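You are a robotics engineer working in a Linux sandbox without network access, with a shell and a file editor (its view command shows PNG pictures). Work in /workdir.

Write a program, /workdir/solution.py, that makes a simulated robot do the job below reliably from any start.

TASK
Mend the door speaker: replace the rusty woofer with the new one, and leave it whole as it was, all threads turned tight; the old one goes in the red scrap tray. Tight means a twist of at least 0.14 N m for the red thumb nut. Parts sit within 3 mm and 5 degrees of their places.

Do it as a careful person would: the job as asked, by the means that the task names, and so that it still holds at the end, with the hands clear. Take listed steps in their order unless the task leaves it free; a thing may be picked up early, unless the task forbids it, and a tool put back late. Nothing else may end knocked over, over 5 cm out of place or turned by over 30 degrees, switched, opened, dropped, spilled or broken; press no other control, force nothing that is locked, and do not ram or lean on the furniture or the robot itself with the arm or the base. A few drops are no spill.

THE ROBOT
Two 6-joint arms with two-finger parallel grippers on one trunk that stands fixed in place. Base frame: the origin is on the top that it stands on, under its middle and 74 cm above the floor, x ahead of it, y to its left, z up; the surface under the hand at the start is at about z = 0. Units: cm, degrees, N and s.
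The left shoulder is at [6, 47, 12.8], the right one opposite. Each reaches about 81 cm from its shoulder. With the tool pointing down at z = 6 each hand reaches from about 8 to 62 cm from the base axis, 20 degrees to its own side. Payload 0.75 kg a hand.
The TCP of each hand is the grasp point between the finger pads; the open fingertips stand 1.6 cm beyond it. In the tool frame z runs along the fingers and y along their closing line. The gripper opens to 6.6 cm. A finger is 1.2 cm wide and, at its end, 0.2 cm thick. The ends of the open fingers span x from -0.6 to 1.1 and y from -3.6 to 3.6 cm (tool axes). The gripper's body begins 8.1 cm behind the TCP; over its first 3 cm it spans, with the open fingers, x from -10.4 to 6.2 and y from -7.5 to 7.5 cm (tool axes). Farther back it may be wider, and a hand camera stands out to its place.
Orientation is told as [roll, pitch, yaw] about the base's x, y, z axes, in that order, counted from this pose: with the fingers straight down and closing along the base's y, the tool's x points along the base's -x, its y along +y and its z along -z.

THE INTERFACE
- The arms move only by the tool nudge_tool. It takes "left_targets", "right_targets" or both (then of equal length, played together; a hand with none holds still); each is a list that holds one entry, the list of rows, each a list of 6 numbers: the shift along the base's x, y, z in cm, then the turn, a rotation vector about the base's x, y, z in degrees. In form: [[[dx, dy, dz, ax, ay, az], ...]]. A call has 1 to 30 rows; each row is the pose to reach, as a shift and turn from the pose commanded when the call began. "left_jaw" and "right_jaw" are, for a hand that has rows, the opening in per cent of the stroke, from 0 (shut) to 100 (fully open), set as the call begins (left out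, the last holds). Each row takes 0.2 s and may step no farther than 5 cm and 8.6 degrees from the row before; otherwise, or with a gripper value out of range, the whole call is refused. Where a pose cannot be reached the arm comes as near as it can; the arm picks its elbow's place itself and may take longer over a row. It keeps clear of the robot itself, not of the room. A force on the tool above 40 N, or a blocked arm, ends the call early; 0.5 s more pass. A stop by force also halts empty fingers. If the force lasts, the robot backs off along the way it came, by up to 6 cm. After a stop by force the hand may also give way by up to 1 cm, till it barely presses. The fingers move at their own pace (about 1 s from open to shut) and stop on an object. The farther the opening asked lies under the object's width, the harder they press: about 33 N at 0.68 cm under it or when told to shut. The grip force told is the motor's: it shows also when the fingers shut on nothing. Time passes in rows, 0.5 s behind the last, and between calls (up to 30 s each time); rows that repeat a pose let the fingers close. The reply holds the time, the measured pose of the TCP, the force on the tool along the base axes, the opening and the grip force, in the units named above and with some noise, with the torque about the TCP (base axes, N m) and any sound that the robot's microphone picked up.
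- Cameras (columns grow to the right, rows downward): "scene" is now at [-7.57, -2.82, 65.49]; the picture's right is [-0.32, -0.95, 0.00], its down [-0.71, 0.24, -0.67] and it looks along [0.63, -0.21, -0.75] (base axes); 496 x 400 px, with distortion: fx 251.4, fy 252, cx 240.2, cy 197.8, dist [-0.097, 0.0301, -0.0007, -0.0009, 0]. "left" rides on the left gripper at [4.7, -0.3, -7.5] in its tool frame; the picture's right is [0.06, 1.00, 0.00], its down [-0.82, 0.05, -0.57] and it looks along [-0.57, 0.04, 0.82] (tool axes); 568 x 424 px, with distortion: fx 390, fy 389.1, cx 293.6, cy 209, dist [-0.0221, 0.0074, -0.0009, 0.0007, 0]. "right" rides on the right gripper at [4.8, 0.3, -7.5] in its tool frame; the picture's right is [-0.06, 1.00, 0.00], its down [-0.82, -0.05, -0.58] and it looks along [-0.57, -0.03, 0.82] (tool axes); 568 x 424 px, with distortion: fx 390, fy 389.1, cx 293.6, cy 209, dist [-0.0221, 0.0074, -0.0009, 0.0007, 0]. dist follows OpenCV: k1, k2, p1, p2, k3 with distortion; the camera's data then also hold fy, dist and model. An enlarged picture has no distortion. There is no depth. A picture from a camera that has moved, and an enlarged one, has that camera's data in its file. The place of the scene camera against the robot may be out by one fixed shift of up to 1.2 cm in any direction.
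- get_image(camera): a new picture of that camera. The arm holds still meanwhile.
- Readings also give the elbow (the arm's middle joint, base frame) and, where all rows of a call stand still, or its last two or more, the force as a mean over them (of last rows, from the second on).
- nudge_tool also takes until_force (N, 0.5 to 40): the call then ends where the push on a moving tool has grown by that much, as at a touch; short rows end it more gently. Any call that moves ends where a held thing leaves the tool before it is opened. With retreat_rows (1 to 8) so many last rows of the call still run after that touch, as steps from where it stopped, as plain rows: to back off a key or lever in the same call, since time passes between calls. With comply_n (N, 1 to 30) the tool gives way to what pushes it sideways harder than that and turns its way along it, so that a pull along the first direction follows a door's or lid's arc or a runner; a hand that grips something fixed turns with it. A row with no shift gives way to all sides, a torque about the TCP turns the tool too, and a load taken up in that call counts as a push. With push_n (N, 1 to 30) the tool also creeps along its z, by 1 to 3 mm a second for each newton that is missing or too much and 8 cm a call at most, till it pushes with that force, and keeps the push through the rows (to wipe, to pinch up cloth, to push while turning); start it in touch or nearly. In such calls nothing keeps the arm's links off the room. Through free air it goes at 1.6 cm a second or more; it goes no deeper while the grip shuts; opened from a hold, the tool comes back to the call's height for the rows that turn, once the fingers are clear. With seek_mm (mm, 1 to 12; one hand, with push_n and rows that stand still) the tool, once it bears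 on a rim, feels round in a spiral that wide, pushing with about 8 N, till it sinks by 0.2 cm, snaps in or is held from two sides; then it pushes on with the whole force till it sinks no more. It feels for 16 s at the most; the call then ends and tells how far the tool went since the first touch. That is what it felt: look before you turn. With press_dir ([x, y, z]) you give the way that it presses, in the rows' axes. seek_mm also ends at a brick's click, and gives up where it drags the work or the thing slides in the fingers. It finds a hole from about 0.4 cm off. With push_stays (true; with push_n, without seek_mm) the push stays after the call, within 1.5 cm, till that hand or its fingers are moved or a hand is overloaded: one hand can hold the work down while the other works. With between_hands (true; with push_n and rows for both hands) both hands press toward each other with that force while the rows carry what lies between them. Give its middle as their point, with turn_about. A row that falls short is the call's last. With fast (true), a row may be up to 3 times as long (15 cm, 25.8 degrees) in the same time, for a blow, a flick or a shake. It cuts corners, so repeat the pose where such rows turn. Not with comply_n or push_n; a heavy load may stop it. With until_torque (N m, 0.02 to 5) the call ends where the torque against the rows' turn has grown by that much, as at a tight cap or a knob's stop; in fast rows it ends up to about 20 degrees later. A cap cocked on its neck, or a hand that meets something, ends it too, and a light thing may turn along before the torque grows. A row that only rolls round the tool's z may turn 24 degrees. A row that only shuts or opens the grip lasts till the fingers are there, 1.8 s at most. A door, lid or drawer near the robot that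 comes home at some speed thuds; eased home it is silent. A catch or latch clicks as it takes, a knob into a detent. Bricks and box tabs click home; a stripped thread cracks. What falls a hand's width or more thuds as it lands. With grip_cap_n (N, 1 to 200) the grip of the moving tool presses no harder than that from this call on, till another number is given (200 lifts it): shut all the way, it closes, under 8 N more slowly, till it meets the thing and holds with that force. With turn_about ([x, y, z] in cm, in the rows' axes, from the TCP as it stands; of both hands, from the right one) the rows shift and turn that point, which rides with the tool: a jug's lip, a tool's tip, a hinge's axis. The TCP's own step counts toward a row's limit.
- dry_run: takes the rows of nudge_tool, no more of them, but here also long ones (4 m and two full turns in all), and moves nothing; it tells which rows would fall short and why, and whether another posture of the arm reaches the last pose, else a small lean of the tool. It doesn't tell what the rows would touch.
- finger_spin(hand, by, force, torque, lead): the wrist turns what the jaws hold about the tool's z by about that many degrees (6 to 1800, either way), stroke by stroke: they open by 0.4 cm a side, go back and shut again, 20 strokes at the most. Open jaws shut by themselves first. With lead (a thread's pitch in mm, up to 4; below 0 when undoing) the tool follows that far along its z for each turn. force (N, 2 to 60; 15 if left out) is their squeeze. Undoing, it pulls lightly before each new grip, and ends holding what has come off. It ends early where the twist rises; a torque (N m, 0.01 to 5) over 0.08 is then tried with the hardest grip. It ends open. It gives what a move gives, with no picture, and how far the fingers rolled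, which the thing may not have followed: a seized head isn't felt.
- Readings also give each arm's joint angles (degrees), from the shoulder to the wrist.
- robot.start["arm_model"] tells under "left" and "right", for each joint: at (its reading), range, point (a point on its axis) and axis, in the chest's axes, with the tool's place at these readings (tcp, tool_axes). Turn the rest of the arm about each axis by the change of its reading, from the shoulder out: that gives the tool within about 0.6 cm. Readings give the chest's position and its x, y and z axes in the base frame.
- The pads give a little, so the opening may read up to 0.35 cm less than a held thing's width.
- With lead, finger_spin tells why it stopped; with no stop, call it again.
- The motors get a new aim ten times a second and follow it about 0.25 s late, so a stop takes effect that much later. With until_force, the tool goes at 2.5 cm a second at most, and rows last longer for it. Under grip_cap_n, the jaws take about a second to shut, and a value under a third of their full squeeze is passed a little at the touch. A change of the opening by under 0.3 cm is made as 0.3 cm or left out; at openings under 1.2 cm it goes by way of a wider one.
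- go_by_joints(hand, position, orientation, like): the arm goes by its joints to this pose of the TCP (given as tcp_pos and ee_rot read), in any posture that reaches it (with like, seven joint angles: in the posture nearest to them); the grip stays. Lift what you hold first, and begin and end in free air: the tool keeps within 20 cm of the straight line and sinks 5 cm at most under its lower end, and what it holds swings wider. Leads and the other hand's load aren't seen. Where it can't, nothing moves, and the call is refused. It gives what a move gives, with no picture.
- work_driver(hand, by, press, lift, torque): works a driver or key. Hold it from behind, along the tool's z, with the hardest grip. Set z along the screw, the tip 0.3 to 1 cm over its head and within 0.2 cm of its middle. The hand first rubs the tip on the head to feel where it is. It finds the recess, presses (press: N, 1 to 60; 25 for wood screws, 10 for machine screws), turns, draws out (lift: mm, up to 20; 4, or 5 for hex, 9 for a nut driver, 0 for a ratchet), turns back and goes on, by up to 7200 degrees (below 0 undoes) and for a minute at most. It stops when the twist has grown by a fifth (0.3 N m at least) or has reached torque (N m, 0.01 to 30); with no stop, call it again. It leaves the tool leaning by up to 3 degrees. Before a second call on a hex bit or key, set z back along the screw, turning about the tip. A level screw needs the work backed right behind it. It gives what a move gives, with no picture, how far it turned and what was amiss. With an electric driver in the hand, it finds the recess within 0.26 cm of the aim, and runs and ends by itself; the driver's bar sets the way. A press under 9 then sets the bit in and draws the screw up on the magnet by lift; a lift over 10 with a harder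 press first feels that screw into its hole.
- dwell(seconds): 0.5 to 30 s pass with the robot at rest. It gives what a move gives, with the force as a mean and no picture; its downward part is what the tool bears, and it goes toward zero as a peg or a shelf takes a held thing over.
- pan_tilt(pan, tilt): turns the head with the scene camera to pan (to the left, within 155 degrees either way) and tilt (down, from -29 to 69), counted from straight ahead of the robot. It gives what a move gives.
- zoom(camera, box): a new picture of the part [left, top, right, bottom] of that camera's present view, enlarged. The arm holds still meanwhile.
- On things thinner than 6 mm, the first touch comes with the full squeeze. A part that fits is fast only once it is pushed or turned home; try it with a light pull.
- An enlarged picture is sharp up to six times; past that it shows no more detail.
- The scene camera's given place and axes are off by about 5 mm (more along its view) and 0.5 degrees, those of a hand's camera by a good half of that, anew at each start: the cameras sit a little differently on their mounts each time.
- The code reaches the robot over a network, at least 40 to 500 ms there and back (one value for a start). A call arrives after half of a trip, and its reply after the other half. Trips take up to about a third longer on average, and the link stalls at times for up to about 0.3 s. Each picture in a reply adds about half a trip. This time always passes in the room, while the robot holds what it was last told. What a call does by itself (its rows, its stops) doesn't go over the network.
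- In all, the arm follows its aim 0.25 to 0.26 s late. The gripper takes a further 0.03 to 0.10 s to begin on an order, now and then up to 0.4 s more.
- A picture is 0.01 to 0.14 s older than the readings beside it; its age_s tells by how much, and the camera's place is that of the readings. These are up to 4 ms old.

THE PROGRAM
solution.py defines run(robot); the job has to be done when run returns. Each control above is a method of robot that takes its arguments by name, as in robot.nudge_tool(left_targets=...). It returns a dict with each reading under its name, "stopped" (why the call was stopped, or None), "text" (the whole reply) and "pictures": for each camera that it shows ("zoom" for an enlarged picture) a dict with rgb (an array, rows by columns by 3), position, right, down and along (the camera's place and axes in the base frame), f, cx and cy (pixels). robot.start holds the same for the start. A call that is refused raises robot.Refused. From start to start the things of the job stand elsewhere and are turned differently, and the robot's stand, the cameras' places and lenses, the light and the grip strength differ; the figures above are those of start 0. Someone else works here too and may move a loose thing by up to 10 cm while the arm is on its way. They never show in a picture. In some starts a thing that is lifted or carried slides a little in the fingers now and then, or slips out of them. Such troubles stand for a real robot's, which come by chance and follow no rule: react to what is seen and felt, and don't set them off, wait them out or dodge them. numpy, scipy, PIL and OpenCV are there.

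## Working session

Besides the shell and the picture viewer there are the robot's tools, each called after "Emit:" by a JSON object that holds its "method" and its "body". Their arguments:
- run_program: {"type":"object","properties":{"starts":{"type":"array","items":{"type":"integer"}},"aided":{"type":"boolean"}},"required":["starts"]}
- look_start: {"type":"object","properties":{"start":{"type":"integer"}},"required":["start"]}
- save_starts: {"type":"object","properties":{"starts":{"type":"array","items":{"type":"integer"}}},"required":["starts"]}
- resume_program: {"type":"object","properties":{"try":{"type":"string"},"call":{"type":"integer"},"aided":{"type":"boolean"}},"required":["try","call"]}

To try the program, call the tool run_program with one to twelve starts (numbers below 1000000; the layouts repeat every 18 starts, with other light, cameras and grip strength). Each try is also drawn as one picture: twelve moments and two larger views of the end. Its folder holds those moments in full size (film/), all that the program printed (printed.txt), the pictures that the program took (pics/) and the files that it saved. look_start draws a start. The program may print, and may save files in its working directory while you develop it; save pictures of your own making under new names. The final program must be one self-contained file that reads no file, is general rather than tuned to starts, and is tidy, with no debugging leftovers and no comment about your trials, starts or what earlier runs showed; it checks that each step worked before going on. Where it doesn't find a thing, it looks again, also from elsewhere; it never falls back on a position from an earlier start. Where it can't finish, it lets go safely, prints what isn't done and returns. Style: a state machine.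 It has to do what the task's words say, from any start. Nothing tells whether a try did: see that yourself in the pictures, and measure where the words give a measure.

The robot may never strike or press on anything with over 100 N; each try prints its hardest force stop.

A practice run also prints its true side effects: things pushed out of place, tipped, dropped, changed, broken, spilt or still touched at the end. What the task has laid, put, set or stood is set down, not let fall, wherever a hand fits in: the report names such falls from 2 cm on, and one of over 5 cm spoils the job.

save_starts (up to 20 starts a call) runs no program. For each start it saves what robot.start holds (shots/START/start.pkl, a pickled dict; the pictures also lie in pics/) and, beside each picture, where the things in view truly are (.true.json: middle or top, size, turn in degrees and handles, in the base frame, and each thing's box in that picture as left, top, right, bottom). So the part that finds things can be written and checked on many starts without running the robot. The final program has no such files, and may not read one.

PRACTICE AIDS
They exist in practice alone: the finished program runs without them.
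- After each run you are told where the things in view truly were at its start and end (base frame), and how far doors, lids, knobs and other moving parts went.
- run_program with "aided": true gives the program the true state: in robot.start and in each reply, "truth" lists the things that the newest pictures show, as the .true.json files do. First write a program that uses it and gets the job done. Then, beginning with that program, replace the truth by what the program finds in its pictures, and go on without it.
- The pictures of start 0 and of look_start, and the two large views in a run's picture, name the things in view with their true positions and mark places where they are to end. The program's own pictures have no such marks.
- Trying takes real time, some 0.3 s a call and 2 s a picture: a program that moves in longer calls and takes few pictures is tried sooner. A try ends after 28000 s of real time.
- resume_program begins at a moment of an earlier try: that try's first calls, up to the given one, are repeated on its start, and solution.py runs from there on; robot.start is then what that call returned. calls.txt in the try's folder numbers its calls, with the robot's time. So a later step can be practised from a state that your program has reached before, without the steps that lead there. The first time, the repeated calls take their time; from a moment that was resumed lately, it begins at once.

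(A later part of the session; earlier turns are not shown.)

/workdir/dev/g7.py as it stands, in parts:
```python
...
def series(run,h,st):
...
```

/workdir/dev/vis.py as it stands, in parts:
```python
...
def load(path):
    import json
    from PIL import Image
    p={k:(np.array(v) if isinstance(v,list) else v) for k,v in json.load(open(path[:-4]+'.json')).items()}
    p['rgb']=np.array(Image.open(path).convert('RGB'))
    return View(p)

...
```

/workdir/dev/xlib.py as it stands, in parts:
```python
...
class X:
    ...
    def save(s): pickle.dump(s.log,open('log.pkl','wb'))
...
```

```bash
cd /workdir; cat dev/vis.py; cat dev/geo.py
```

```text
import numpy as np, cv2
from scipy.spatial.transform import Rotation

def turn(v): return Rotation.from_rotvec(v, degrees=True).as_matrix()
def turn_of(R): return Rotation.from_matrix(R).as_rotvec(degrees=True)
def frame(p=(0,0,0), R=None):
    T=np.eye(4); T[:3,3]=p
    if R is not None: T[:3,:3]=R
    return T
def flat(x,y,z,yaw): return frame((x,y,z),turn((0,0,yaw)))
def twist(d): return frame(d[:3],turn(d[3:]))
def twist_of(T): return np.r_[T[:3,3],turn_of(T[:3,:3])]
def put(T,P): return np.asarray(P)@T[:3,:3].T+T[:3,3]
inv=np.linalg.inv
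def unit(v): return v/np.maximum(np.linalg.norm(v,axis=-1,keepdims=True),1e-9)

class View:
    def __init__(s,pic):
        s.rgb=pic['rgb'].astype(np.float32); s.h,s.w=s.rgb.shape[:2]
        s.told=frame(pic['position'],Rotation.from_matrix(np.c_[pic['right'],pic['down'],pic['along']]).as_matrix())
        s.f=np.array([pic['f'],pic.get('fy',pic['f'])]); s.c=np.array([pic['cx'],pic['cy']])
        s.dist=np.array(pic.get('dist',np.zeros(5)),float)
        s.soft=cv2.GaussianBlur(s.rgb,(0,0),0.7)
    def pixel(s,P):
        z=np.maximum(P[...,2],0.1); x,y=P[...,0]/z,P[...,1]/z
        r=np.minimum(x*x+y*y,2.5); k1,k2,p1,p2,_=s.dist; g=1+k1*r+k2*r*r
        return np.stack([x*g+2*p1*x*y+p2*(r+2*x*x), y*g+p1*(r+2*y*y)+2*p2*x*y],-1)*s.f+s.c
    def ray(s,uv):
        K=np.array([[s.f[0],0,s.c[0]],[0,s.f[1],s.c[1]],[0,0,1]])
        xy=cv2.undistortPoints(np.array(uv,float).reshape(-1,1,2),K,s.dist)[:,0]
        return np.c_[xy,np.ones(len(xy))]

def tone(rgb):
    l=np.log(rgb+8.0)
    return np.stack([l.mean(-1),l[...,0]-l[...,1]],-1)

def box(a,b,x=0,y=0): return np.array([[a,-b],[a,b],[-a,b],[-a,-b]])/2+(x,y)
def disc(r,x=0,y=0,n=40):
    t=np.arange(n)*2*np.pi/n
    return np.c_[np.cos(t),np.sin(t)]*r*(1+(np.pi/n)**2/3)+(x,y)

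class Solid:
    """A convex prism or frustum; outline and crease give the step in tone across its edges."""
    def __init__(s,low,z0,z1,outline=None,crease=None,high=None,gap=0.3,hides=True,counts=None):
        high=low if high is None else high
        A=np.c_[low,np.full(len(low),z0)]; B=np.c_[high,np.full(len(low),z1)]
        side=unit(np.cross(np.roll(A,-1,0)-A,B-A)); up=np.array([0,0,1.])
        s.normals=np.vstack([side,up,-up]); s.levels=np.r_[(side*A).sum(1),z1,-z0]
        s.hides=hides; s.corners=np.vstack([A,B]); rows=[]; s.counts=[]
        for i in range(len(A)):
            j=(i+1)%len(A)
            for a,b,n1,n2,c in ((B[i],B[j],up,side[i],crease),(A[i],A[j],-up,side[i],None),(A[i],B[i],side[i-1],side[i],None)):
                n=max(1,round(np.linalg.norm(b-a)/gap)) if counts is None else counts[len(s.counts)]
                s.counts.append(n)
                for t in (np.arange(n)+0.5)/n:
                    rows.append(np.r_[a+t*(b-a),unit(b-a),n1,n2,outline or (0,0,0,0),c or (0,0,0,0)])
        s.samples=np.array(rows)
    def blocks(s,eye,P,slack=0.03):
        at=s.levels-slack-s.normals@eye; rate=(P-eye)@s.normals.T
        with np.errstate(divide='ignore',invalid='ignore'): t=at/rate
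        enter=np.where(rate<0,t,0).max(1); leave=np.where(rate>=0,t,1).min(1)
        return np.maximum(enter,0)<np.minimum(leave,1)

def hidden(shape,eye,P):
    out=np.zeros(len(P),bool)
    for s in shape:
        if s.hides: out|=s.blocks(eye,P)
    return out

def edges(view,shape,T,others=(),index=False):
    """Visible edge points of a shape at pose T in the camera: points, pixels, normals in the picture, expected step."""
    S=np.vstack([s.samples for s in shape]); eye=inv(T)[:3,3]
    P,t,n1,n2=S[:,:3],S[:,3:6],S[:,6:9],S[:,9:12]
    d=unit(P-eye); a,b=(n1*d).sum(1),(n2*d).sum(1)
    outline=(a<0)!=(b<0); crease=(a<-0.08)&(b<-0.08)
    step=S[:,12:16]*outline[:,None]+S[:,16:20]*crease[:,None]
    m=np.cross(d,t); m*=np.sign((m*(n2+n1*outline[:,None])).sum(1))[:,None]
    Q=put(T,P); uv=view.pixel(Q)
    k=np.flatnonzero(step.any(1)&(Q[:,2]>2)&(uv>3).all(1)&(uv<(view.w-4,view.h-4)).all(1))
    k=k[~hidden(shape,eye,P[k])]
    for other,U in others:
        V=inv(U); k=k[~hidden(other,V[:3,3],put(V,Q[k]))]
    along=unit(view.pixel(put(T,P[k]+0.01*t[k]))-uv[k]); n=np.c_[along[:,1],-along[:,0]]
    n*=np.sign((n*(view.pixel(put(T,P[k]+0.01*m[k]))-uv[k])).sum(1))[:,None]
    return (k if index else P[k]),uv[k],n,step[k]

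def seek(view,uv,n,step,reach,keep=4):
    """Offsets along each normal of the edges that fit best, and how well each fits (0 for none)."""
    if not len(uv): return np.zeros((0,keep)),np.zeros((0,keep))
    R=int(np.ceil(reach))+3; o=np.arange(-R,R+1.0); along=np.c_[-n[:,1],n[:,0]]
    line=0
    for k in (-1.2,0,1.2):
        g=(uv[:,None]+o[None,:,None]*n[:,None]+k*along[:,None]).astype(np.float32)
        line=line+cv2.remap(view.soft,g[...,0],g[...,1],cv2.INTER_LINEAR,borderMode=cv2.BORDER_REPLICATE)/3
    t=tone(line); d=(t[:,4:]-t[:,:-4])[:,1:-1]
    fit=(np.dstack([d[...,:2],np.abs(d[...,:2])])*step[:,None]).sum(2)
    slope=np.linalg.norm(line[:,2:]-line[:,:-2],axis=2)[:,1:-1]
    a,b,c=slope[:,:-2],slope[:,1:-1],slope[:,2:]; o=o[3:-3]
    good=np.where((b>=a)&(b>c)&(fit>0.25),np.minimum(fit,1),0)
    at=o+np.clip(0.5*(a-c)/np.minimum(a-2*b+c,-1e-6),-0.5,0.5)
    j=np.argsort(-good*np.exp(-0.3*(o/reach)**2),axis=1)[:,:keep]
    return np.take_along_axis(at,j,1),np.take_along_axis(good,j,1)

def draw(view,items,scale=2):
    im=cv2.resize(view.rgb.astype(np.uint8),None,fx=scale,fy=scale,interpolation=cv2.INTER_CUBIC)
    for uv,col in items:
        for p in np.atleast_2d(uv): cv2.circle(im,tuple(np.round(((p+0.5)*scale-0.5)*16).astype(int)),int(12*max(1,scale/2)),col,-1,cv2.LINE_AA,4)
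    return im
def load(path):
    import json
    from PIL import Image
    p={k:(np.array(v) if isinstance(v,list) else v) for k,v in json.load(open(path[:-4]+'.json')).items()}
    p['rgb']=np.array(Image.open(path).convert('RGB'))
    return View(p)

def hunt(J,off,good,mean,spread,reach):
    """Random search, narrowing by steps, for the change that lays most points on an edge."""
    rng=np.random.default_rng(0); k=rng.permutation(len(J))[:250]
    J,off,good=(a[k].astype(np.float32) for a in (J,off,good))
    cov=np.linalg.inv(np.diag(spread**-2.0)+J.T@J/len(J)/(reach/2)**2); centre=np.zeros(len(mean))
    for width in np.geomspace(max(2,reach/6),1.3,12):
        X=np.vstack([centre,rng.multivariate_normal(centre,cov,300)])
        r=(X.astype(np.float32)@J.T)[...,None]-off
        score=(good/(1+(r/np.float32(width))**2)).max(2).mean(1)-0.002*(((X-mean)/spread)**2).sum(1)
        top=X[np.argsort(-score)[:25]]; cov=0.3*cov+0.7*(top-centre).T@(top-centre)/len(top); centre=top[:12].mean(0)
    return centre

class Fit: pass
def refine(scene,x0,spread,reaches,start=None):
    """Least squares on the edges of scene(x) = [(view, shape, pose in the camera, others)]."""
    x0=np.array(x0,float); spread=np.array(spread,float); x=x0.copy() if start is None else np.array(start,float)
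    for reach in reaches:
        found=[]
        for view,shape,T,others in scene(x):
            P,uv,n,step=edges(view,shape,T,others); found.append((P,n,*seek(view,uv,n,step,reach)))
        def across(x): return np.concatenate([(v.pixel(put(T,f[0]))*f[1]).sum(1) for (v,_,T,_),f in zip(scene(x),found)])
        off,good=(np.vstack([f[i] for f in found]) for i in (2,3)); here=across(x)
        J=np.stack([(across(x+1e-3*e)-here)/1e-3 for e in np.eye(len(x))],1)
        dx=hunt(J,off,good,x0-x,spread,reach) if reach>5 and len(J) else np.zeros(len(x))
        for scale in (2.5,1.8,1.3,1.0,0.8,0.7):
            r=(J@dx)[:,None]-off; w=good/(1+(r/scale)**2)**2; j=w.argmax(1)[:,None]
            r,w=(np.take_along_axis(a,j,1)[:,0] for a in (r,w)); w=w*0.3
            H=J.T@(J*w[:,None])+np.diag(spread**-2)
            dx=dx-np.linalg.solve(H,J.T@(w*r)+(x+dx-x0)/spread**2)
        x=x+dx
    o=Fit(); o.x=x; o.cov=np.linalg.inv(H); hit=(np.abs(r)<1.2)&(w>0)
    o.seen=np.array([len(f[0]) for f in found]); o.hits=np.array([h.sum() for h in np.split(hit,np.cumsum(o.seen)[:-1])])
    o.shares=o.hits/np.maximum(o.seen,1); o.share=o.hits.sum()/max(o.seen.sum(),1)
    return o
def overlay(sc,scale=2):
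    items=[]
    for s in sc:
        P,uv,n,st=edges(*s); off,good=seek(s[0],uv,n,st,2.5); ok=((good>0)&(abs(off)<1.2)).any(1)
        items+=[(uv[ok],(0,255,0)),(uv[~ok],(0,200,255))]
    return draw(sc[0][0],items,scale)
def sheet(ims,cols,w=760,path='/tmp/m.png'):
    from PIL import Image
    h=int(w*424/568); ims=[cv2.resize(i,(w,h),interpolation=cv2.INTER_AREA) for i in ims]
    ims+=[ims[0]*0]*(-len(ims)%cols)
    Image.fromarray(np.vstack([np.hstack(ims[i:i+cols]) for i in range(0,len(ims),cols)])).save(path)
from vis import *
# steps: (dL, da, |dL|, |da|)
DARK=(1.3,0,0,0); SHADE=(-2,0,0,0); WOOD=(-0.7,-1.7,0,0); RED=(0,-2,0,0); LIP=(0.7,1.8,0,0); GREY=(0,0,0.5,3.5); GREEN=(0,2.2,0,0)
G=dict(slab0=1.5,lipx=17.43,lipy=13.18,lipw=0.25,liph=0.65,R=5.9,Ri=5.0,fl=0.3,magR=2.75,mag0=3.25,mag1=4.7,capR=2.58,cap1=4.8,
       headR=1.08,head0=1.46,head1=2.45,shankR=0.6,boreR=0.26,stud=6.8,earR=0.95,holeR=0.35,labR=1.8,
       cx=18.1,cy=13.9,ch=5.9,hx=6.0,hy=1.5,hh=7.5,
       t0=-0.12,t1=0.88,tt=0.16,tz=1.6,b0=-1.2,b1=1.8,bt=1.48,bi=0.25,gi=0.0)
class Mk:
    def __init__(s): s.c={}
    def __call__(s,key,*a,**k):
        o=Solid(*a,counts=s.c.get(key),**k); s.c[key]=o.counts; return o
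mk=Mk()
def baffle(g):
    x,y,w,h=g['lipx'],g['lipy'],g['lipw'],3.1+g['liph']
    return [mk('slab',box(21,16),g['slab0'],3.1,WOOD,SHADE)]+[mk(('f',k),box(2.4,16,k*9.3),0,g['slab0']) for k in (1,-1)]+\
      [mk(('l',k),box(x,w,0,k*(y-w)/2),3.1,h,LIP) for k in (1,-1)]+[mk(('m',k),box(w,y,k*(x-w)/2),3.1,h,LIP) for k in (1,-1)]
def rusty(g):
    return [mk('fl',disc(g['R'],n=72),0,g['fl'],(1,-1.5,0,0)),mk('cone',disc(g['Ri']),g['fl'],g['mag0']-0.3,high=disc(2.2)),mk('mag',disc(g['magR']),g['mag0'],g['mag1']),
      mk('cap',disc(g['capR']),g['cap1']-0.02,g['cap1'],(-0.7,-1.5,0,0))]
def fresh(g):
    return [mk('nfl',disc(g['R'],n=72),0,g['fl'],(0.7,0,0,2)),mk('cone',disc(g['Ri']),g['fl'],g['mag0']-0.3,high=disc(2.2)),mk('mag',disc(g['magR']),g['mag0'],g['mag1']),
      mk('lab',disc(g['labR']),g['cap1']-0.02,g['cap1'],(0,2,0,0))]+[mk(('ear',k),disc(g['earR'],k*g['stud'],n=24),0,g['fl'],(0.7,0,0,2)) for k in (1,-1)]+\
      [mk(('neck',k),box(1.4,1.2,k*6.1),0,g['fl']+0.05) for k in (1,-1)]
def nut(g):
    return [mk('head',disc(g['headR'],n=32),g['head0'],g['head1'],RED,SHADE),mk('sh',disc(g['shankR'],n=24),0,g['head0']),mk('bore',disc(g['boreR'],n=12),g['head1']-0.001,g['head1']+0.001,DARK,hides=False)]
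def cover(g):
    return [mk('cv',box(g['cx'],g['cy']),0,g['ch'],GREY,SHADE),mk('h',box(g['hx'],g['hy']),g['ch'],g['hh'],DARK)]
BOARD=[Solid(box(70,28),1.18,1.2,GREEN,gap=0.6)]
TRAY=[Solid(box(18.6,18.6),0,2.8,high=box(19,19))]
def fingers(w,g=G,m=mk):
    out=[]
    for k in (1,-1):
        y=w/2+g['gi']
        out.append(m(('fi',k),box(g['b1']-g['b0'],g['bt']-g['bi'],(g['b1']+g['b0'])/2,k*(y+(g['bt']+g['bi'])/2)),-2.4,g['tz'],DARK,high=box(g['t1']-g['t0'],g['tt'],(g['t1']+g['t0'])/2,k*(y+g['tt']/2)),gap=0.1))
        S=out[-1].samples; out[-1].samples=S[(S[:,2]>-1.0)|((S[:,0]<0)&(S[:,2]>-2.39))]
    return out
def pad(w):
    return [s for k in (1,-1) for s in (Solid(box(4.4,2.9,0.5,k*(w/2+1.3)),-2.4,1.75,high=box(1.5,0.5,0.5,k*(w/2+0.1)),gap=9),Solid(box(5.6,9,0.15,k*(w/2+4.4)),-8,-1.7,gap=9))]
MOUNT={}
def mount(h):
    import pickle
    if h not in MOUNT:
        D=[pickle.load(open(f'/workdir/shots/{s}/start.pkl','rb')) for s in range(18)]
        M=[inv(tool(d,h))@View(d['pictures'][h]).told for d in D]
        MOUNT[h]=M[0]@twist(np.mean([twist_of(inv(M[0])@m) for m in M],0))
    return MOUNT[h]
def tool(d,h): return frame(d[h+'_tcp_pos'],Rotation.from_euler('xyz',d[h+'_ee_rot'],degrees=True).as_matrix()@np.diag([-1.,1,-1]))

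def runviews(run):
    """[(camera, view, readings, file)] for the pictures of a run made with xlib"""
    import pickle,glob
    log=pickle.load(open(run+'/log.pkl','rb')); fs=[f for f in sorted(glob.glob(run+'/pics/*.png')) if '/000_' not in f]
    ev=[e for e in log if e[3]['pics']]; assert len(ev)==len(fs)
    return [(e[2]['camera'],e[1],load(f),e[4],f) for e,f in zip(ev,fs)]
```

```bash
cd /workdir; cat dev/g7.py; cat dev/e7.py; cat dev/g6.py; cat dev/g5.py; cat dev/mont.py; cat runs/010_start0/out.txt | cut -c1-260 | head -50
```

```text
import sys,pickle; sys.path.insert(0,'/workdir/dev')
from xlib import *
import matplotlib; matplotlib.use('Agg'); import matplotlib.pyplot as plt
st=pickle.load(open('shots/0/start.pkl','rb'))
def series(run,h,st):
    log=pickle.load(open(run+'/log.pkl','rb'))
    pc=np.array(st[h+'_tcp_pos']); Rc=rpy(st[h+'_ee_rot']); out=[]
    for n,name,k,e,l in log:
        if name not in('nudge_tool','dwell'): continue
        if h+'_targets' in k:
            r=np.array(k[h+'_targets'][0][-1]); pc=pc+r[:3]; Rc=Rot.from_rotvec(r[3:],degrees=True).as_matrix()@Rc
        elif name=='nudge_tool': continue
        p=np.array(l[h+'_tcp_pos']); R=rpy(l[h+'_ee_rot']); J=jac(st['arm_model'][h],l[h+'_joint angles'],p)
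        lag=np.linalg.solve(J,np.r_[pc-p,rv(Rc@R.T)])
        tau=-J.T@np.r_[np.array(l[h+'_wrist_force'])/100*180/np.pi,l[h+'_wrist_torque']]
        out.append(np.r_[lag,tau,name=='dwell'])
    return np.array(out)
fig,ax=plt.subplots(2,3,figsize=(15,9))
for run,s,h in (('runs/010_start0',0,'right'),('runs/009_start0',0,'right'),('runs/009_start1',1,'right'),('runs/009_start7',7,'right'),('runs/009_start7',7,'left')):
    D=series(run,h,pickle.load(open(f'shots/{s}/start.pkl','rb')))
    for j in range(6): ax.flat[j].plot(D[:,j],D[:,6+j],'.',label=run[5:]+h); ax.flat[j].grid(True)
ax.flat[0].legend(); plt.tight_layout(); plt.savefig('/tmp/m.png',dpi=90)
def run(robot):
    x=X(robot); h='right'
    try:
        x.goto(h,[33.8,-19,20],[0,0,90])
        for i in range(6): x.call('dwell',seconds=0.5); x.show(h,'dwell')
        J=jac(robot.start['arm_model'][h],x.last[h+'_joint angles'],x.pos(h)); Ji=np.linalg.inv(J)
        p0,R0_=x.pos(h),x.rot(h); c=np.zeros(6)
        def rep(tag):
            q=Ji@np.r_[x.pos(h)-p0,rv(x.rot(h)@R0_.T)]
            tau=J.T@np.r_[np.array(x.last[h+'_wrist_force'])/100*180/np.pi,x.last[h+'_wrist_torque']]
            print(tag,c[0].round(2),c[3].round(2),q,tau,file=open('q.txt','a'))
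        for s,n in ((1,8),(-1,12),(1,10)):
            for i in range(n):
                d=s*np.array([.15,.15,-.15,.3,.3,.3]); c+=d; e=J@d
                x.nudge(h,e[:3],e[3:]); rep('step')
            for i in range(2): x.call('dwell',seconds=1.0); rep('dwell')
        for k in (-12,12,-6,6,-3,3):
            d=k*np.array([.15,.15,-.15,.3,.3,.3]); c+=d; e=J@d
            x.nudge(h,e[:3],e[3:]); rep('big')
            x.call('dwell',seconds=1.0); rep('dwell')
    finally: x.save()
import sys,glob,pickle,json,time; sys.path.insert(0,'/workdir/dev')
from geo import *
np.set_printoptions(precision=2,suppress=True,linewidth=170)
out=pickle.load(open('/tmp/pnp.pkl','rb'))
def chain(m,q):
    T=frame((0,0,12.8)); ax=[];pt=[]
    for j in (0,1,3,4,5,6):
        a=np.array(m['axis'][j]); p=np.array(m['point'][j]); ax.append(T[:3,:3]@a); pt.append(put(T,p))
        R=turn(a*(q[j]-m['at'][j])); T=T@frame(p-R@p,R)
    return np.array(ax),np.array(pt),put(T,m['tcp'])
for s in (0,1,7):
  st=pickle.load(open(f'runs/009_start{s}/start.pkl','rb'))
  for h in ('right','left'):
    D=[o for o in out if o[0]==s and o[1]==h and o[6]>0.7 and o[2][h+'_grip_width']>1]
    for mode in ('off','off+sag','off+sag+mount'):
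        A=[];b=[];W=[]
        for _,_,r,Tr,x,cov,sh,M,f in D:
            ax,pt,tcp=chain(st['arm_model'][h],r[h+'_joint angles']); p=Tr[:3,3]
            J=np.vstack([np.cross(ax,p-pt).T*np.pi/180,ax.T])
            com=(pt[4]+p)/2; g=np.array([0,0,-1.])
            tau=np.array([ax[j]@(np.cross(com-pt[j],g)+(0.6*np.cross(pt[3]-pt[j],g) if j<3 else 0)) for j in range(6)])/np.array([50,50,40,10,10,10])
            cols=[J]; pri=[3]*6
            cols.append(np.eye(6)[:,:3]); pri+=[0.1,0.1,0.1]
            if 'sag' in mode: cols.append((J*tau)[:,1:5]); pri+=[3]*4
            if 'mount' in mode:
                R=Tr[:3,:3]; cols.append(np.block([[R,0*R],[0*R,R]])); pri+=[.3]*6
            A.append(np.hstack(cols)); b.append(x); W.append(np.linalg.inv(cov+np.diag([.03,.03,.03,.1,.1,.1])**2))
        H=sum(a.T@w@a for a,w in zip(A,W))+np.diag(np.array(pri,float)**-2); th=np.linalg.solve(H,sum(a.T@w@y for a,w,y in zip(A,W,b)))
        res=np.array([y-a@th for a,y in zip(A,b)])
        print(s,h,mode,len(D),'rms',res.std(0),'th',th)
    if s==1 and h=='right': print(res)
import sys,glob,pickle,json,time; sys.path.insert(0,'/workdir/dev')
from geo import *
np.set_printoptions(precision=2,suppress=True,linewidth=160)
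Gf,XM=pickle.load(open('/tmp/fing.pkl','rb')); G.update(Gf)
out=[];ims=[]
for si,s in enumerate((0,1,7)):
    t={a['name']:a for a in json.load(open(f'shots/{s}/pics/000_scene.true.json'))['things']}
    c=t['speaker baffle']['centre']; B=flat(c[0],c[1],1.2,-90); w=t['new woofer']
    ps=[(baffle(G),B),(cover(G),B@flat(0,0,3.1,0)),(BOARD,flat(c[0]+2,c[1],0,-90)),(TRAY,flat(c[0]+4,c[1]-24.3,1.2,0)),(fresh(G),flat(*w['centre'][:2],1.2,w['yaw']))]
    for cam,n,v,r,f in runviews(f'runs/009_start{s}'):
        if cam=='scene': continue
        M=mount(cam)@twist(XM[2*si+(cam=='left')]); Tr=v.told@inv(mount(cam)); fg=[(pad(r[cam+'_grip_width']),inv(M))]
        def sc(x):
            Ci=inv(frame(Tr[:3,3]+x[:3],turn(x[3:])@Tr[:3,:3])@M); it=[(s_,Ci@T) for s_,T in ps]
            return [(v,a,T,[o for o in it if o[0] is not a]+fg) for a,T in it]
        t0=time.time(); o=refine(sc,np.zeros(6),[.8,.8,.8,4,4,5],[70,30,12,4,3])
        print(s,cam,f[-13:-10],o.x,o.shares[[0,1,2,4]],o.seen[[0,1,2,4]],np.sqrt(np.diag(o.cov))[[0,3]],round(time.time()-t0,1),file=open('/tmp/g5.txt','a'))
        out.append((s,cam,r,Tr,o.x,o.cov,o.share,M,f)); 
        if len(out)%19==3: ims.append(overlay(sc(o.x)))
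pickle.dump(out,open('/tmp/pnp.pkl','wb')); sheet(ims,3,500)
#!/usr/bin/env python3
import sys,glob,numpy as np
from PIL import Image, ImageDraw
# usage: mont.py run cols scale id id ...
run=glob.glob(f'/workdir/runs/{sys.argv[1]}*')[0]; cols=int(sys.argv[2]); sc=float(sys.argv[3])
fs=[]
for a in sys.argv[4:]:
    if a=='all': fs+=sorted(glob.glob(run+'/pics/*.png'))
    elif '-' in a and a[0].isdigit():
        lo,hi=map(int,a.split('-'))
        for i in range(lo,hi+1): fs+=sorted(glob.glob(run+'/pics/%03d_*.png'%i))
    elif a.isdigit(): fs+=sorted(glob.glob(run+'/pics/%03d_*.png'%int(a)))
    else: fs+=sorted(glob.glob(run+'/'+a))
W,H=int(568*sc),int(424*sc)
M=Image.new('RGB',(W*cols,H*((len(fs)+cols-1)//cols)))
for i,f in enumerate(fs):
    im=Image.open(f).convert('RGB'); k=min(W/im.width,H/im.height); im=im.resize((int(im.width*k),int(im.height*k)),Image.LANCZOS)
    ImageDraw.Draw(im).text((3,3),f.split('/')[-1],fill=(255,255,0))
    M.paste(im,((i%cols)*W,(i//cols)*H))
M.save('/tmp/m.png'); print(len(fs),M.size)
1 goto [ 33.8 -19.   20. ] [ 0  0 90] t 3.2 p [33.51, -19.33, 20.42] r [0.5, -0.1, 89.5] F [-1.7, -2.5, 2.2] T [-0.13, 0.14, 0.0] w 6.6 0.1 q [44.9, 6.2, 0.0, 86.8, 0.5, 87.3, -44.6] 
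2 dwell t 4.3 p [33.49, -19.26, 20.29] r [0.7, 0.0, 89.9] F [-3.4, -3.1, 0.9] T [-0.16, 0.02, 0.0] w 6.6 0.1 q [45.0, 6.4, 0.0, 86.8, 0.5, 87.3, -44.9] 
3 dwell t 5.4 p [33.49, -19.26, 20.28] r [0.7, 0.0, 89.9] F [-1.9, -2.4, 1.7] T [-0.15, 0.07, 0.02] w 6.6 0.0 q [45.0, 6.4, 0.0, 86.8, 0.5, 87.3, -44.9] 
4 dwell t 6.5 p [33.5, -19.25, 20.27] r [0.7, 0.0, 89.9] F [-2.8, -3.2, 0.4] T [-0.14, 0.05, -0.02] w 6.6 0.0 q [45.0, 6.4, 0.0, 86.8, 0.5, 87.2, -44.9] 
5 dwell t 7.6 p [33.5, -19.25, 20.26] r [0.7, 0.0, 89.9] F [-3.4, -4.2, 0.8] T [-0.13, 0.05, -0.02] w 6.6 0.0 q [45.0, 6.4, 0.0, 86.8, 0.5, 87.2, -44.9] 
6 dwell t 8.7 p [33.5, -19.24, 20.25] r [0.7, 0.0, 89.9] F [-2.9, -1.6, 0.7] T [-0.12, 0.04, -0.01] w 6.6 0.0 q [45.0, 6.5, 0.0, 86.8, 0.5, 87.2, -44.9] 
7 dwell t 9.8 p [33.5, -19.24, 20.24] r [0.7, 0.0, 89.9] F [-2.5, -2.9, 0.4] T [-0.12, 0.04, -0.01] w 6.6 0.1 q [45.0, 6.5, 0.0, 86.8, 0.5, 87.2, -44.9] 
8 nudge [-0.17  0.13 -0.02] [-0.    0.42 -0.16] t 10.6 p [33.41, -19.11, 20.18] r [1.1, -0.3, 89.8] F [-4.4, -3.8, -0.8] T [0.1, -0.21, -0.01] w 6.6 0.0 q [45.0, 6.6, 0.0, 86.8, 1.0, 87.2, -45.0] 
9 nudge [-0.17  0.13 -0.02] [-0.    0.42 -0.16] t 11.3 p [33.3, -18.98, 20.07] r [1.3, -0.2, 89.9] F [-4.3, -5.1, -2.4] T [0.05, -0.13, 0.04] w 6.6 0.1 q [45.2, 6.8, 0.0, 86.8, 1.0, 87.2, -44.8] 
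10 nudge [-0.17  0.13 -0.02] [-0.    0.42 -0.16] t 12.2 p [33.14, -18.87, 19.91] r [1.9, -0.3, 89.5] F [-6.7, -7.8, -4.7] T [0.11, -0.26, 0.01] w 6.6 0.0 q [45.2, 7.0, 0.0, 86.8, 1.5, 87.4, -44.4] 
11 nudge [-0.17  0.13 -0.02] [-0.    0.42 -0.16] t 12.9 p [32.99, -18.71, 19.91] r [2.0, -0.3, 89.6] F [-2.8, -3.1, -2.0] T [0.17, -0.24, 0.04] w 6.6 0.1 q [45.5, 7.0, 0.0, 86.8, 1.6, 87.4, -44.2] 
12 nudge [-0.17  0.13 -0.02] [-0.    0.42 -0.16] t 13.7 p [32.75, -18.67, 19.9] r [2.7, 0.0, 89.2] F [-8.2, -8.5, -5.0] T [0.13, -0.24, 0.02] w 6.6 0.2 q [45.7, 7.3, 0.0, 86.5, 1.9, 88.1, -43.6] 
13 nudge [-0.17  0.13 -0.02] [-0.    0.42 -0.16] t 14.5 p [32.61, -18.59, 19.87] r [3.2, -0.1, 89.1] F [-6.4, -6.7, -4.3] T [0.12, -0.27, 0.01] w 6.6 0.0 q [45.7, 7.3, 0.0, 86.5, 2.4, 88.4, -43.6] 
14 nudge [-0.17  0.13 -0.02] [-0.    0.42 -0.16] t 15.3 p [32.4, -18.41, 19.85] r [3.7, -0.2, 88.9] F [-7.6, -6.9, -5.4] T [0.18, -0.22, 0.0] w 6.6 0.1 q [45.9, 7.5, 0.0, 86.3, 2.8, 88.6, -43.2] 
15 nudge [-0.17  0.13 -0.02] [-0.    0.42 -0.16] t 16.1 p [32.29, -18.27, 19.8] r [3.8, -0.2, 88.9] F [-4.5, -5.9, -3.3] T [0.0, -0.13, 0.02] w 6.6 0.0 q [46.0, 7.6, 0.0, 86.2, 2.9, 88.7, -43.0] 
18 nudge [ 0.17 -0.13  0.02] [ 0.   -0.42  0.16] t 20.1 p [32.3, -18.26, 19.79] r [3.9, -0.2, 88.9] F [-4.2, -3.2, -0.5] T [-0.02, -0.05, -0.03] w 6.6 0.1 q [46.0, 7.7, 0.0, 86.2, 2.9, 88.7, -43.0] 
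19 nudge [ 0.17 -0.13  0.02] [ 0.   -0.42  0.16] t 20.9 p [32.42, -18.34, 19.78] r [3.7, 0.0, 88.8] F [-6.5, -7.0, -2.3] T [0.11, 0.0, -0.03] w 6.6 0.0 q [45.9, 7.7, 0.0, 86.2, 2.7, 88.7, -43.1] 
20 nudge [ 0.17 -0.13  0.02] [ 0.   -0.42  0.16] t 21.7 p [32.71, -18.41, 19.76] r [3.1, -0.1, 89.3] F [-0.4, 0.4, 2.3] T [-0.17, 0.25, 0.0] w 6.6 0.1 q [45.8, 7.7, 0.0, 86.2, 2.2, 88.3, -43.7] 
21 nudge [ 0.17 -0.13  0.02] [ 0.   -0.42  0.16] t 22.5 p [32.86, -18.53, 19.77] r [3.0, -0.1, 89.4] F [-2.7, -2.0, -1.1] T [-0.02, 0.04, -0.03] w 6.6 0.0 q [45.5, 7.7, 0.0, 86.2, 2.2, 88.2, -44.0] 
22 nudge [ 0.17 -0.13  0.02] [ 0.   -0.42  0.16] t 23.3 p [33.07, -18.64, 19.64] r [2.6, 0.0, 89.4] F [3.6, 4.6, 3.9] T [-0.15, 0.24, 0.0] w 6.6 0.0 q [45.4, 7.7, 0.0, 86.4, 1.8, 87.8, -44.1] 
23 nudge [ 0.17 -0.13  0.02] [ 0.   -0.42  0.16] t 24.1 p [33.22, -18.75, 19.63] r [2.3, 0.3, 89.8] F [2.2, 2.9, 2.4] T [-0.12, 0.23, -0.04] w 6.6 0.0 q [45.3, 7.7, 0.0, 86.4, 1.4, 87.7, -44.6] 
24 nudge [ 0.17 -0.13  0.02] [ 0.   -0.42  0.16] t 24.9 p [33.44, -18.79, 19.6] r [1.8, 0.0, 89.7] F [4.2, 5.4, 3.7] T [-0.13, 0.2, -0.03] w 6.6 0.1 q [45.2, 7.7, 0.0, 86.5, 1.2, 87.2, -44.7] 
25 nudge [ 0.17 -0.13  0.02] [ 0.   -0.42  0.16] t 25.7 p [33.62, -18.98, 19.52] r [1.5, 0.3, 89.7] F [3.0, 3.1, 3.0] T [-0.02, 0.14, -0.02] w 6.6 0.1 q [45.0, 7.7, 0.0, 86.6, 0.8, 87.1, -44.8] 
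26 nudge [ 0.17 -0.13  0.02] [ 0.   -0.42  0.16] t 26.4 p [33.83, -19.12, 19.47] r [1.3, 0.4, 90.1] F [3.0, 4.1, 2.8] T [-0.12, 0.2, -0.04] w 6.6 0.1 q [44.8, 7.7, 0.0, 86.7, 0.6, 86.8, -45.4] 
27 nudge [ 0.17 -0.13  0.02] [ 0.   -0.42  0.16] t 27.2 p [34.05, -19.22, 19.44] r [1.0, 0.3, 90.0] F [4.7, 5.4, 2.3] T [-0.17, 0.24, -0.08] w 6.6 0.2 q [44.5, 7.6, 0.0, 86.8, 0.4, 86.5, -45.6] 
28 nudge [ 0.17 -0.13  0.02] [ 0.   -0.42  0.16] t 28.0 p [34.25, -19.31, 19.39] r [0.4, 0.6, 90.5] F [6.5, 6.0, 3.9] T [-0.14, 0.23, -0.05] w 6.6 0.0 q [44.5, 7.6, 0.0, 87.0, -0.2, 86.1, -46.0] 
29 nudge [ 0.17 -0.13  0.02] [ 0.   -0.42  0.16] t 28.8 p [34.27, -19.42, 19.34] r [0.4, 0.7, 90.6] F [7.2, 7.0, 2.9] T [-0.11, 0.23, -0.02] w 6.6 0.1 q [44.4, 7.6, 0.0, 87.1, -0.2, 86.1, -46.2] 
32 nudge [-0.17  0.13 -0.02] [-0.    0.42 -0.16] t 32.8 p [34.26, -19.47, 19.28] r [0.4, 0.7, 90.6] F [7.0, 6.0, 3.4] T [-0.17, 0.25, 0.02] w 6.6 0.1 q [44.3, 7.5, 0.0, 87.3, -0.2, 86.0, -46.2] 
33 nudge [-0.17  0.13 -0.02] [-0.    0.42 -0.16] t 33.6 p [34.16, -19.37, 19.28] r [0.5, 0.6, 90.6] F [2.0, 2.3, 0.5] T [0.07, -0.16, 0.04] w 6.6 0.1 q [44.5, 7.5, 0.0, 87.3, -0.1, 86.0, -46.1] 
34 nudge [-0.17  0.13 -0.02] [-0.    0.42 -0.16] t 34.4 p [33.99, -19.27, 19.27] r [0.9, 0.3, 90.3] F [-0.7, -0.3, -2.6] T [0.16, -0.26, 0.01] w 6.6 0.1 q [44.5, 7.5, 0.0, 87.3, 0.4, 86.1, -45.8] 
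35 nudge [-0.17  0.13 -0.02] [-0.    0.42 -0.16] t 35.2 p [33.74, -19.2, 19.32] r [1.4, 0.4, 90.3] F [-2.8, -3.6, -3.5] T [0.12, -0.28, 0.04] w 6.6 0.1 q [44.7, 7.5, 0.0, 87.3, 0.6, 86.6, -45.7] 
36 nudge [-0.17  0.13 -0.02] [-0.    0.42 -0.16] t 36.0 p [33.51, -19.13, 19.41] r [1.8, 0.5, 89.9] F [-4.3, -5.9, -5.4] T [0.13, -0.24, 0.04] w 6.6 0.1 q [44.9, 7.5, 0.0, 87.1, 0.9, 87.1, -45.1] 
37 nudge [-0.17  0.13 -0.02] [-0.    0.42 -0.16] t 36.8 p [33.41, -19.05, 19.45] r [1.8, 0.5, 89.8] F [-1.3, -2.0, -1.0] T [0.04, -0.1, 0.01] w 6.6 0.1 q [45.1, 7.5, 0.0, 87.0, 0.9, 87.2, -44.8] 
38 nudge [-0.17  0.13 -0.02] [-0.    0.42 -0.16] t 37.6 p [33.17, -18.89, 19.45] r [2.2, 0.4, 89.5] F [-3.3, -5.0, -3.8] T [0.15, -0.26, 0.02] w 6.6 0.1 q [45.3, 7.5, 0.0, 87.0, 1.3, 87.4, -44.3] 
39 nudge [-0.17  0.13 -0.02] [-0.    0.42 -0.16] t 38.4 p [32.97, -18.77, 19.47] r [2.6, 0.2, 89.5] F [-3.1, -3.8, -3.1] T [0.14, -0.22, 0.0] w 6.6 0.2 q [45.4, 7.5, 0.0, 86.9, 1.7, 87.5, -44.2] 
40 nudge [-0.17  0.13 -0.02] [-0.    0.42 -0.16] t 39.2 p [32.79, -18.59, 19.48] r [2.9, 0.0, 89.1] F [-1.3, -2.5, -1.9] T [0.13, -0.24, 0.0] w 6.6 0.0 q [45.6, 7.5, 0.0, 86.9, 2.0, 87.6, -43.6] 
41 nudge [-0.17  0.13 -0.02] [-0.    0.42 -0.16] t 40.1 p [32.59, -18.54, 19.56] r [3.2, 0.2, 89.1] F [-5.6, -6.7, -4.7] T [0.17, -0.27, 0.01] w 6.6 0.1 q [45.9, 7.6, 0.0, 86.7, 2.1, 88.1, -43.3] 
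44 nudge [ 2.   -1.51  0.27] [ 0.05 -5.09  1.98] t 44.2 p [34.69, -19.56, 19.25] r [-0.5, 0.6, 91.0] F [6.5, 7.2, 2.9] T [-0.14, 0.2, -0.01] w 6.6 0.1 q [44.1, 7.5, 0.0, 87.3, -0.7, 85.2, -46.9] 
46 nudge [-2.    1.51 -0.27] [-0.05  5.09 -1.98] t 46.9 p [32.52, -18.5, 19.66] r [3.4, 0.1, 89.1] F [-5.8, -6.6, -4.6] T [0.14, -0.22, 0.03] w 6.6 0.0 q [45.8, 7.5, 0.0, 86.6, 2.4, 88.3, -43.4] 
48 nudge [ 1.   -0.76  0.13] [ 0.02 -2.54  0.99] t 49.2 p [33.44, -18.98, 19.69] r [1.7, 0.4, 90.0] F [-0.6, -0.6, 0.4] T [-0.17, 0.23, -0.03] w 6.6 0.1 q [45.1, 7.5, 0.0, 86.5, 0.9, 87.6, -45.0] 
50 nudge [-1.    0.76 -0.13] [-0.02  2.54 -0.99] t 51.6 p [32.68, -18.62, 19.71] r [3.2, 0.2, 89.0] F [-6.4, -6.1, -3.9] T [0.13, -0.27, -0.04] w 6.6 0.2 q [45.6, 7.5, 0.0, 86.5, 2.2, 88.4, -43.5] 
52 nudge [ 0.5  -0.38  0.07] [ 0.01 -1.27  0.49] t 54.0 p [32.94, -18.71, 19.74] r [2.7, 0.2, 89.5] F [-1.4, -1.4, 1.0] T [-0.14, 0.24, -0.02] w 6.6 0.0 q [45.5, 7.6, 0.0, 86.4, 1.8, 88.2, -44.2] 
54 nudge [-0.5   0.38 -0.07] [-0.01  1.27 -0.49] t 56.4 p [32.71, -18.62, 19.76] r [3.3, 0.1, 89.0] F [-4.8, -6.9, -3.5] T [0.12, -0.2, 0.02] w 6.6 0.0 q [45.6, 7.6, 0.0, 86.3, 2.3, 88.4, -43.6] 
```

View /workdir/start0/pics/000_scene.png

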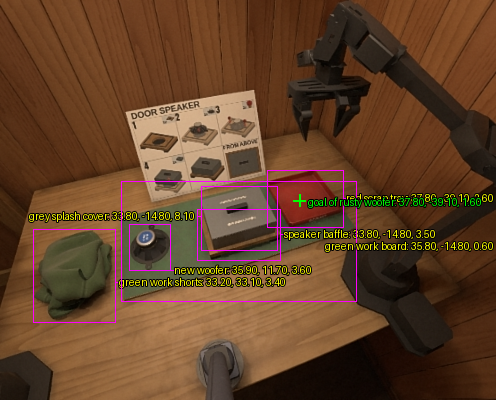

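```bash
cd /workdir; cat > dev/plot.py <<'E'
import numpy as np, cv2
from PIL import Image
COL=[(220,0,0),(0,150,0),(0,0,255),(200,120,0),(160,0,160),(0,160,160),(90,90,90),(0,0,0)]
def panel(series,title='',W=460,H=340,line=False,lim=None):
    im=np.full((H,W,3),255,np.uint8); A=np.vstack([np.c_[x,y] for x,y in series]); lo,hi=(A.min(0),A.max(0)) if lim is None else np.array(lim,float); pad=(hi-lo)*0.05+1e-9; lo=lo-pad; hi=hi+pad
    f=lambda x,y:(int(40+(x-lo[0])/(hi[0]-lo[0])*(W-50)),int(H-25-(y-lo[1])/(hi[1]-lo[1])*(H-45)))
    for k in (0,1):
        st=10**np.floor(np.log10((hi[k]-lo[k])/3)); st*=[1,2,5,10][int(np.searchsorted([8,16,40],(hi[k]-lo[k])/st))]
        for t in np.arange(np.ceil(lo[k]/st),np.floor(hi[k]/st)+1)*st:
            a,b=(f(t,lo[1]),f(t,hi[1])) if k==0 else (f(lo[0],t),f(hi[0],t))
            cv2.line(im,a,b,(120,120,120) if abs(t)<1e-9 else (225,225,225)); cv2.putText(im,'%g'%round(t,6),(a[0]-10,a[1]+14) if k==0 else (2,a[1]+4),0,0.36,(0,0,0))
    for i,(x,y) in enumerate(series):
        P=[f(a,b) for a,b in zip(x,y)]
        for p in P: cv2.circle(im,p,2,COL[i%8],-1)
        if line: cv2.polylines(im,[np.array(P,np.int32)],False,COL[i%8])
    cv2.putText(im,title,(45,14),0,0.45,(0,0,0)); return im
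def show(ps,cols,path='/tmp/m.png'):
    ps=ps+[ps[0]*0+255]*(-len(ps)%cols); Image.fromarray(np.vstack([np.hstack(ps[i:i+cols]) for i in range(0,len(ps),cols)])).save(path)
E
python3 - <<'E'
import re
s=open('dev/g7.py').read()
s=s.replace("import matplotlib; matplotlib.use('Agg'); import matplotlib.pyplot as plt","from plot import *")
s=s[:s.index("fig,ax=")]+'''
DD=[series(run,h,pickle.load(open(f'shots/{s}/start.pkl','rb'))) for run,s,h in (('runs/010_start0',0,'right'),('runs/009_start0',0,'right'),('runs/009_start1',1,'right'),('runs/009_start7',7,'right'),('runs/009_start7',7,'left'))]
show([panel([(D[:,j],D[:,6+j]) for D in DD],f'J{j+1} lag vs tau') for j in range(6)],3)
'''
open('dev/g7.py','w').write(s)
E
python3 dev/g7.py
```

```text
(no output)
```

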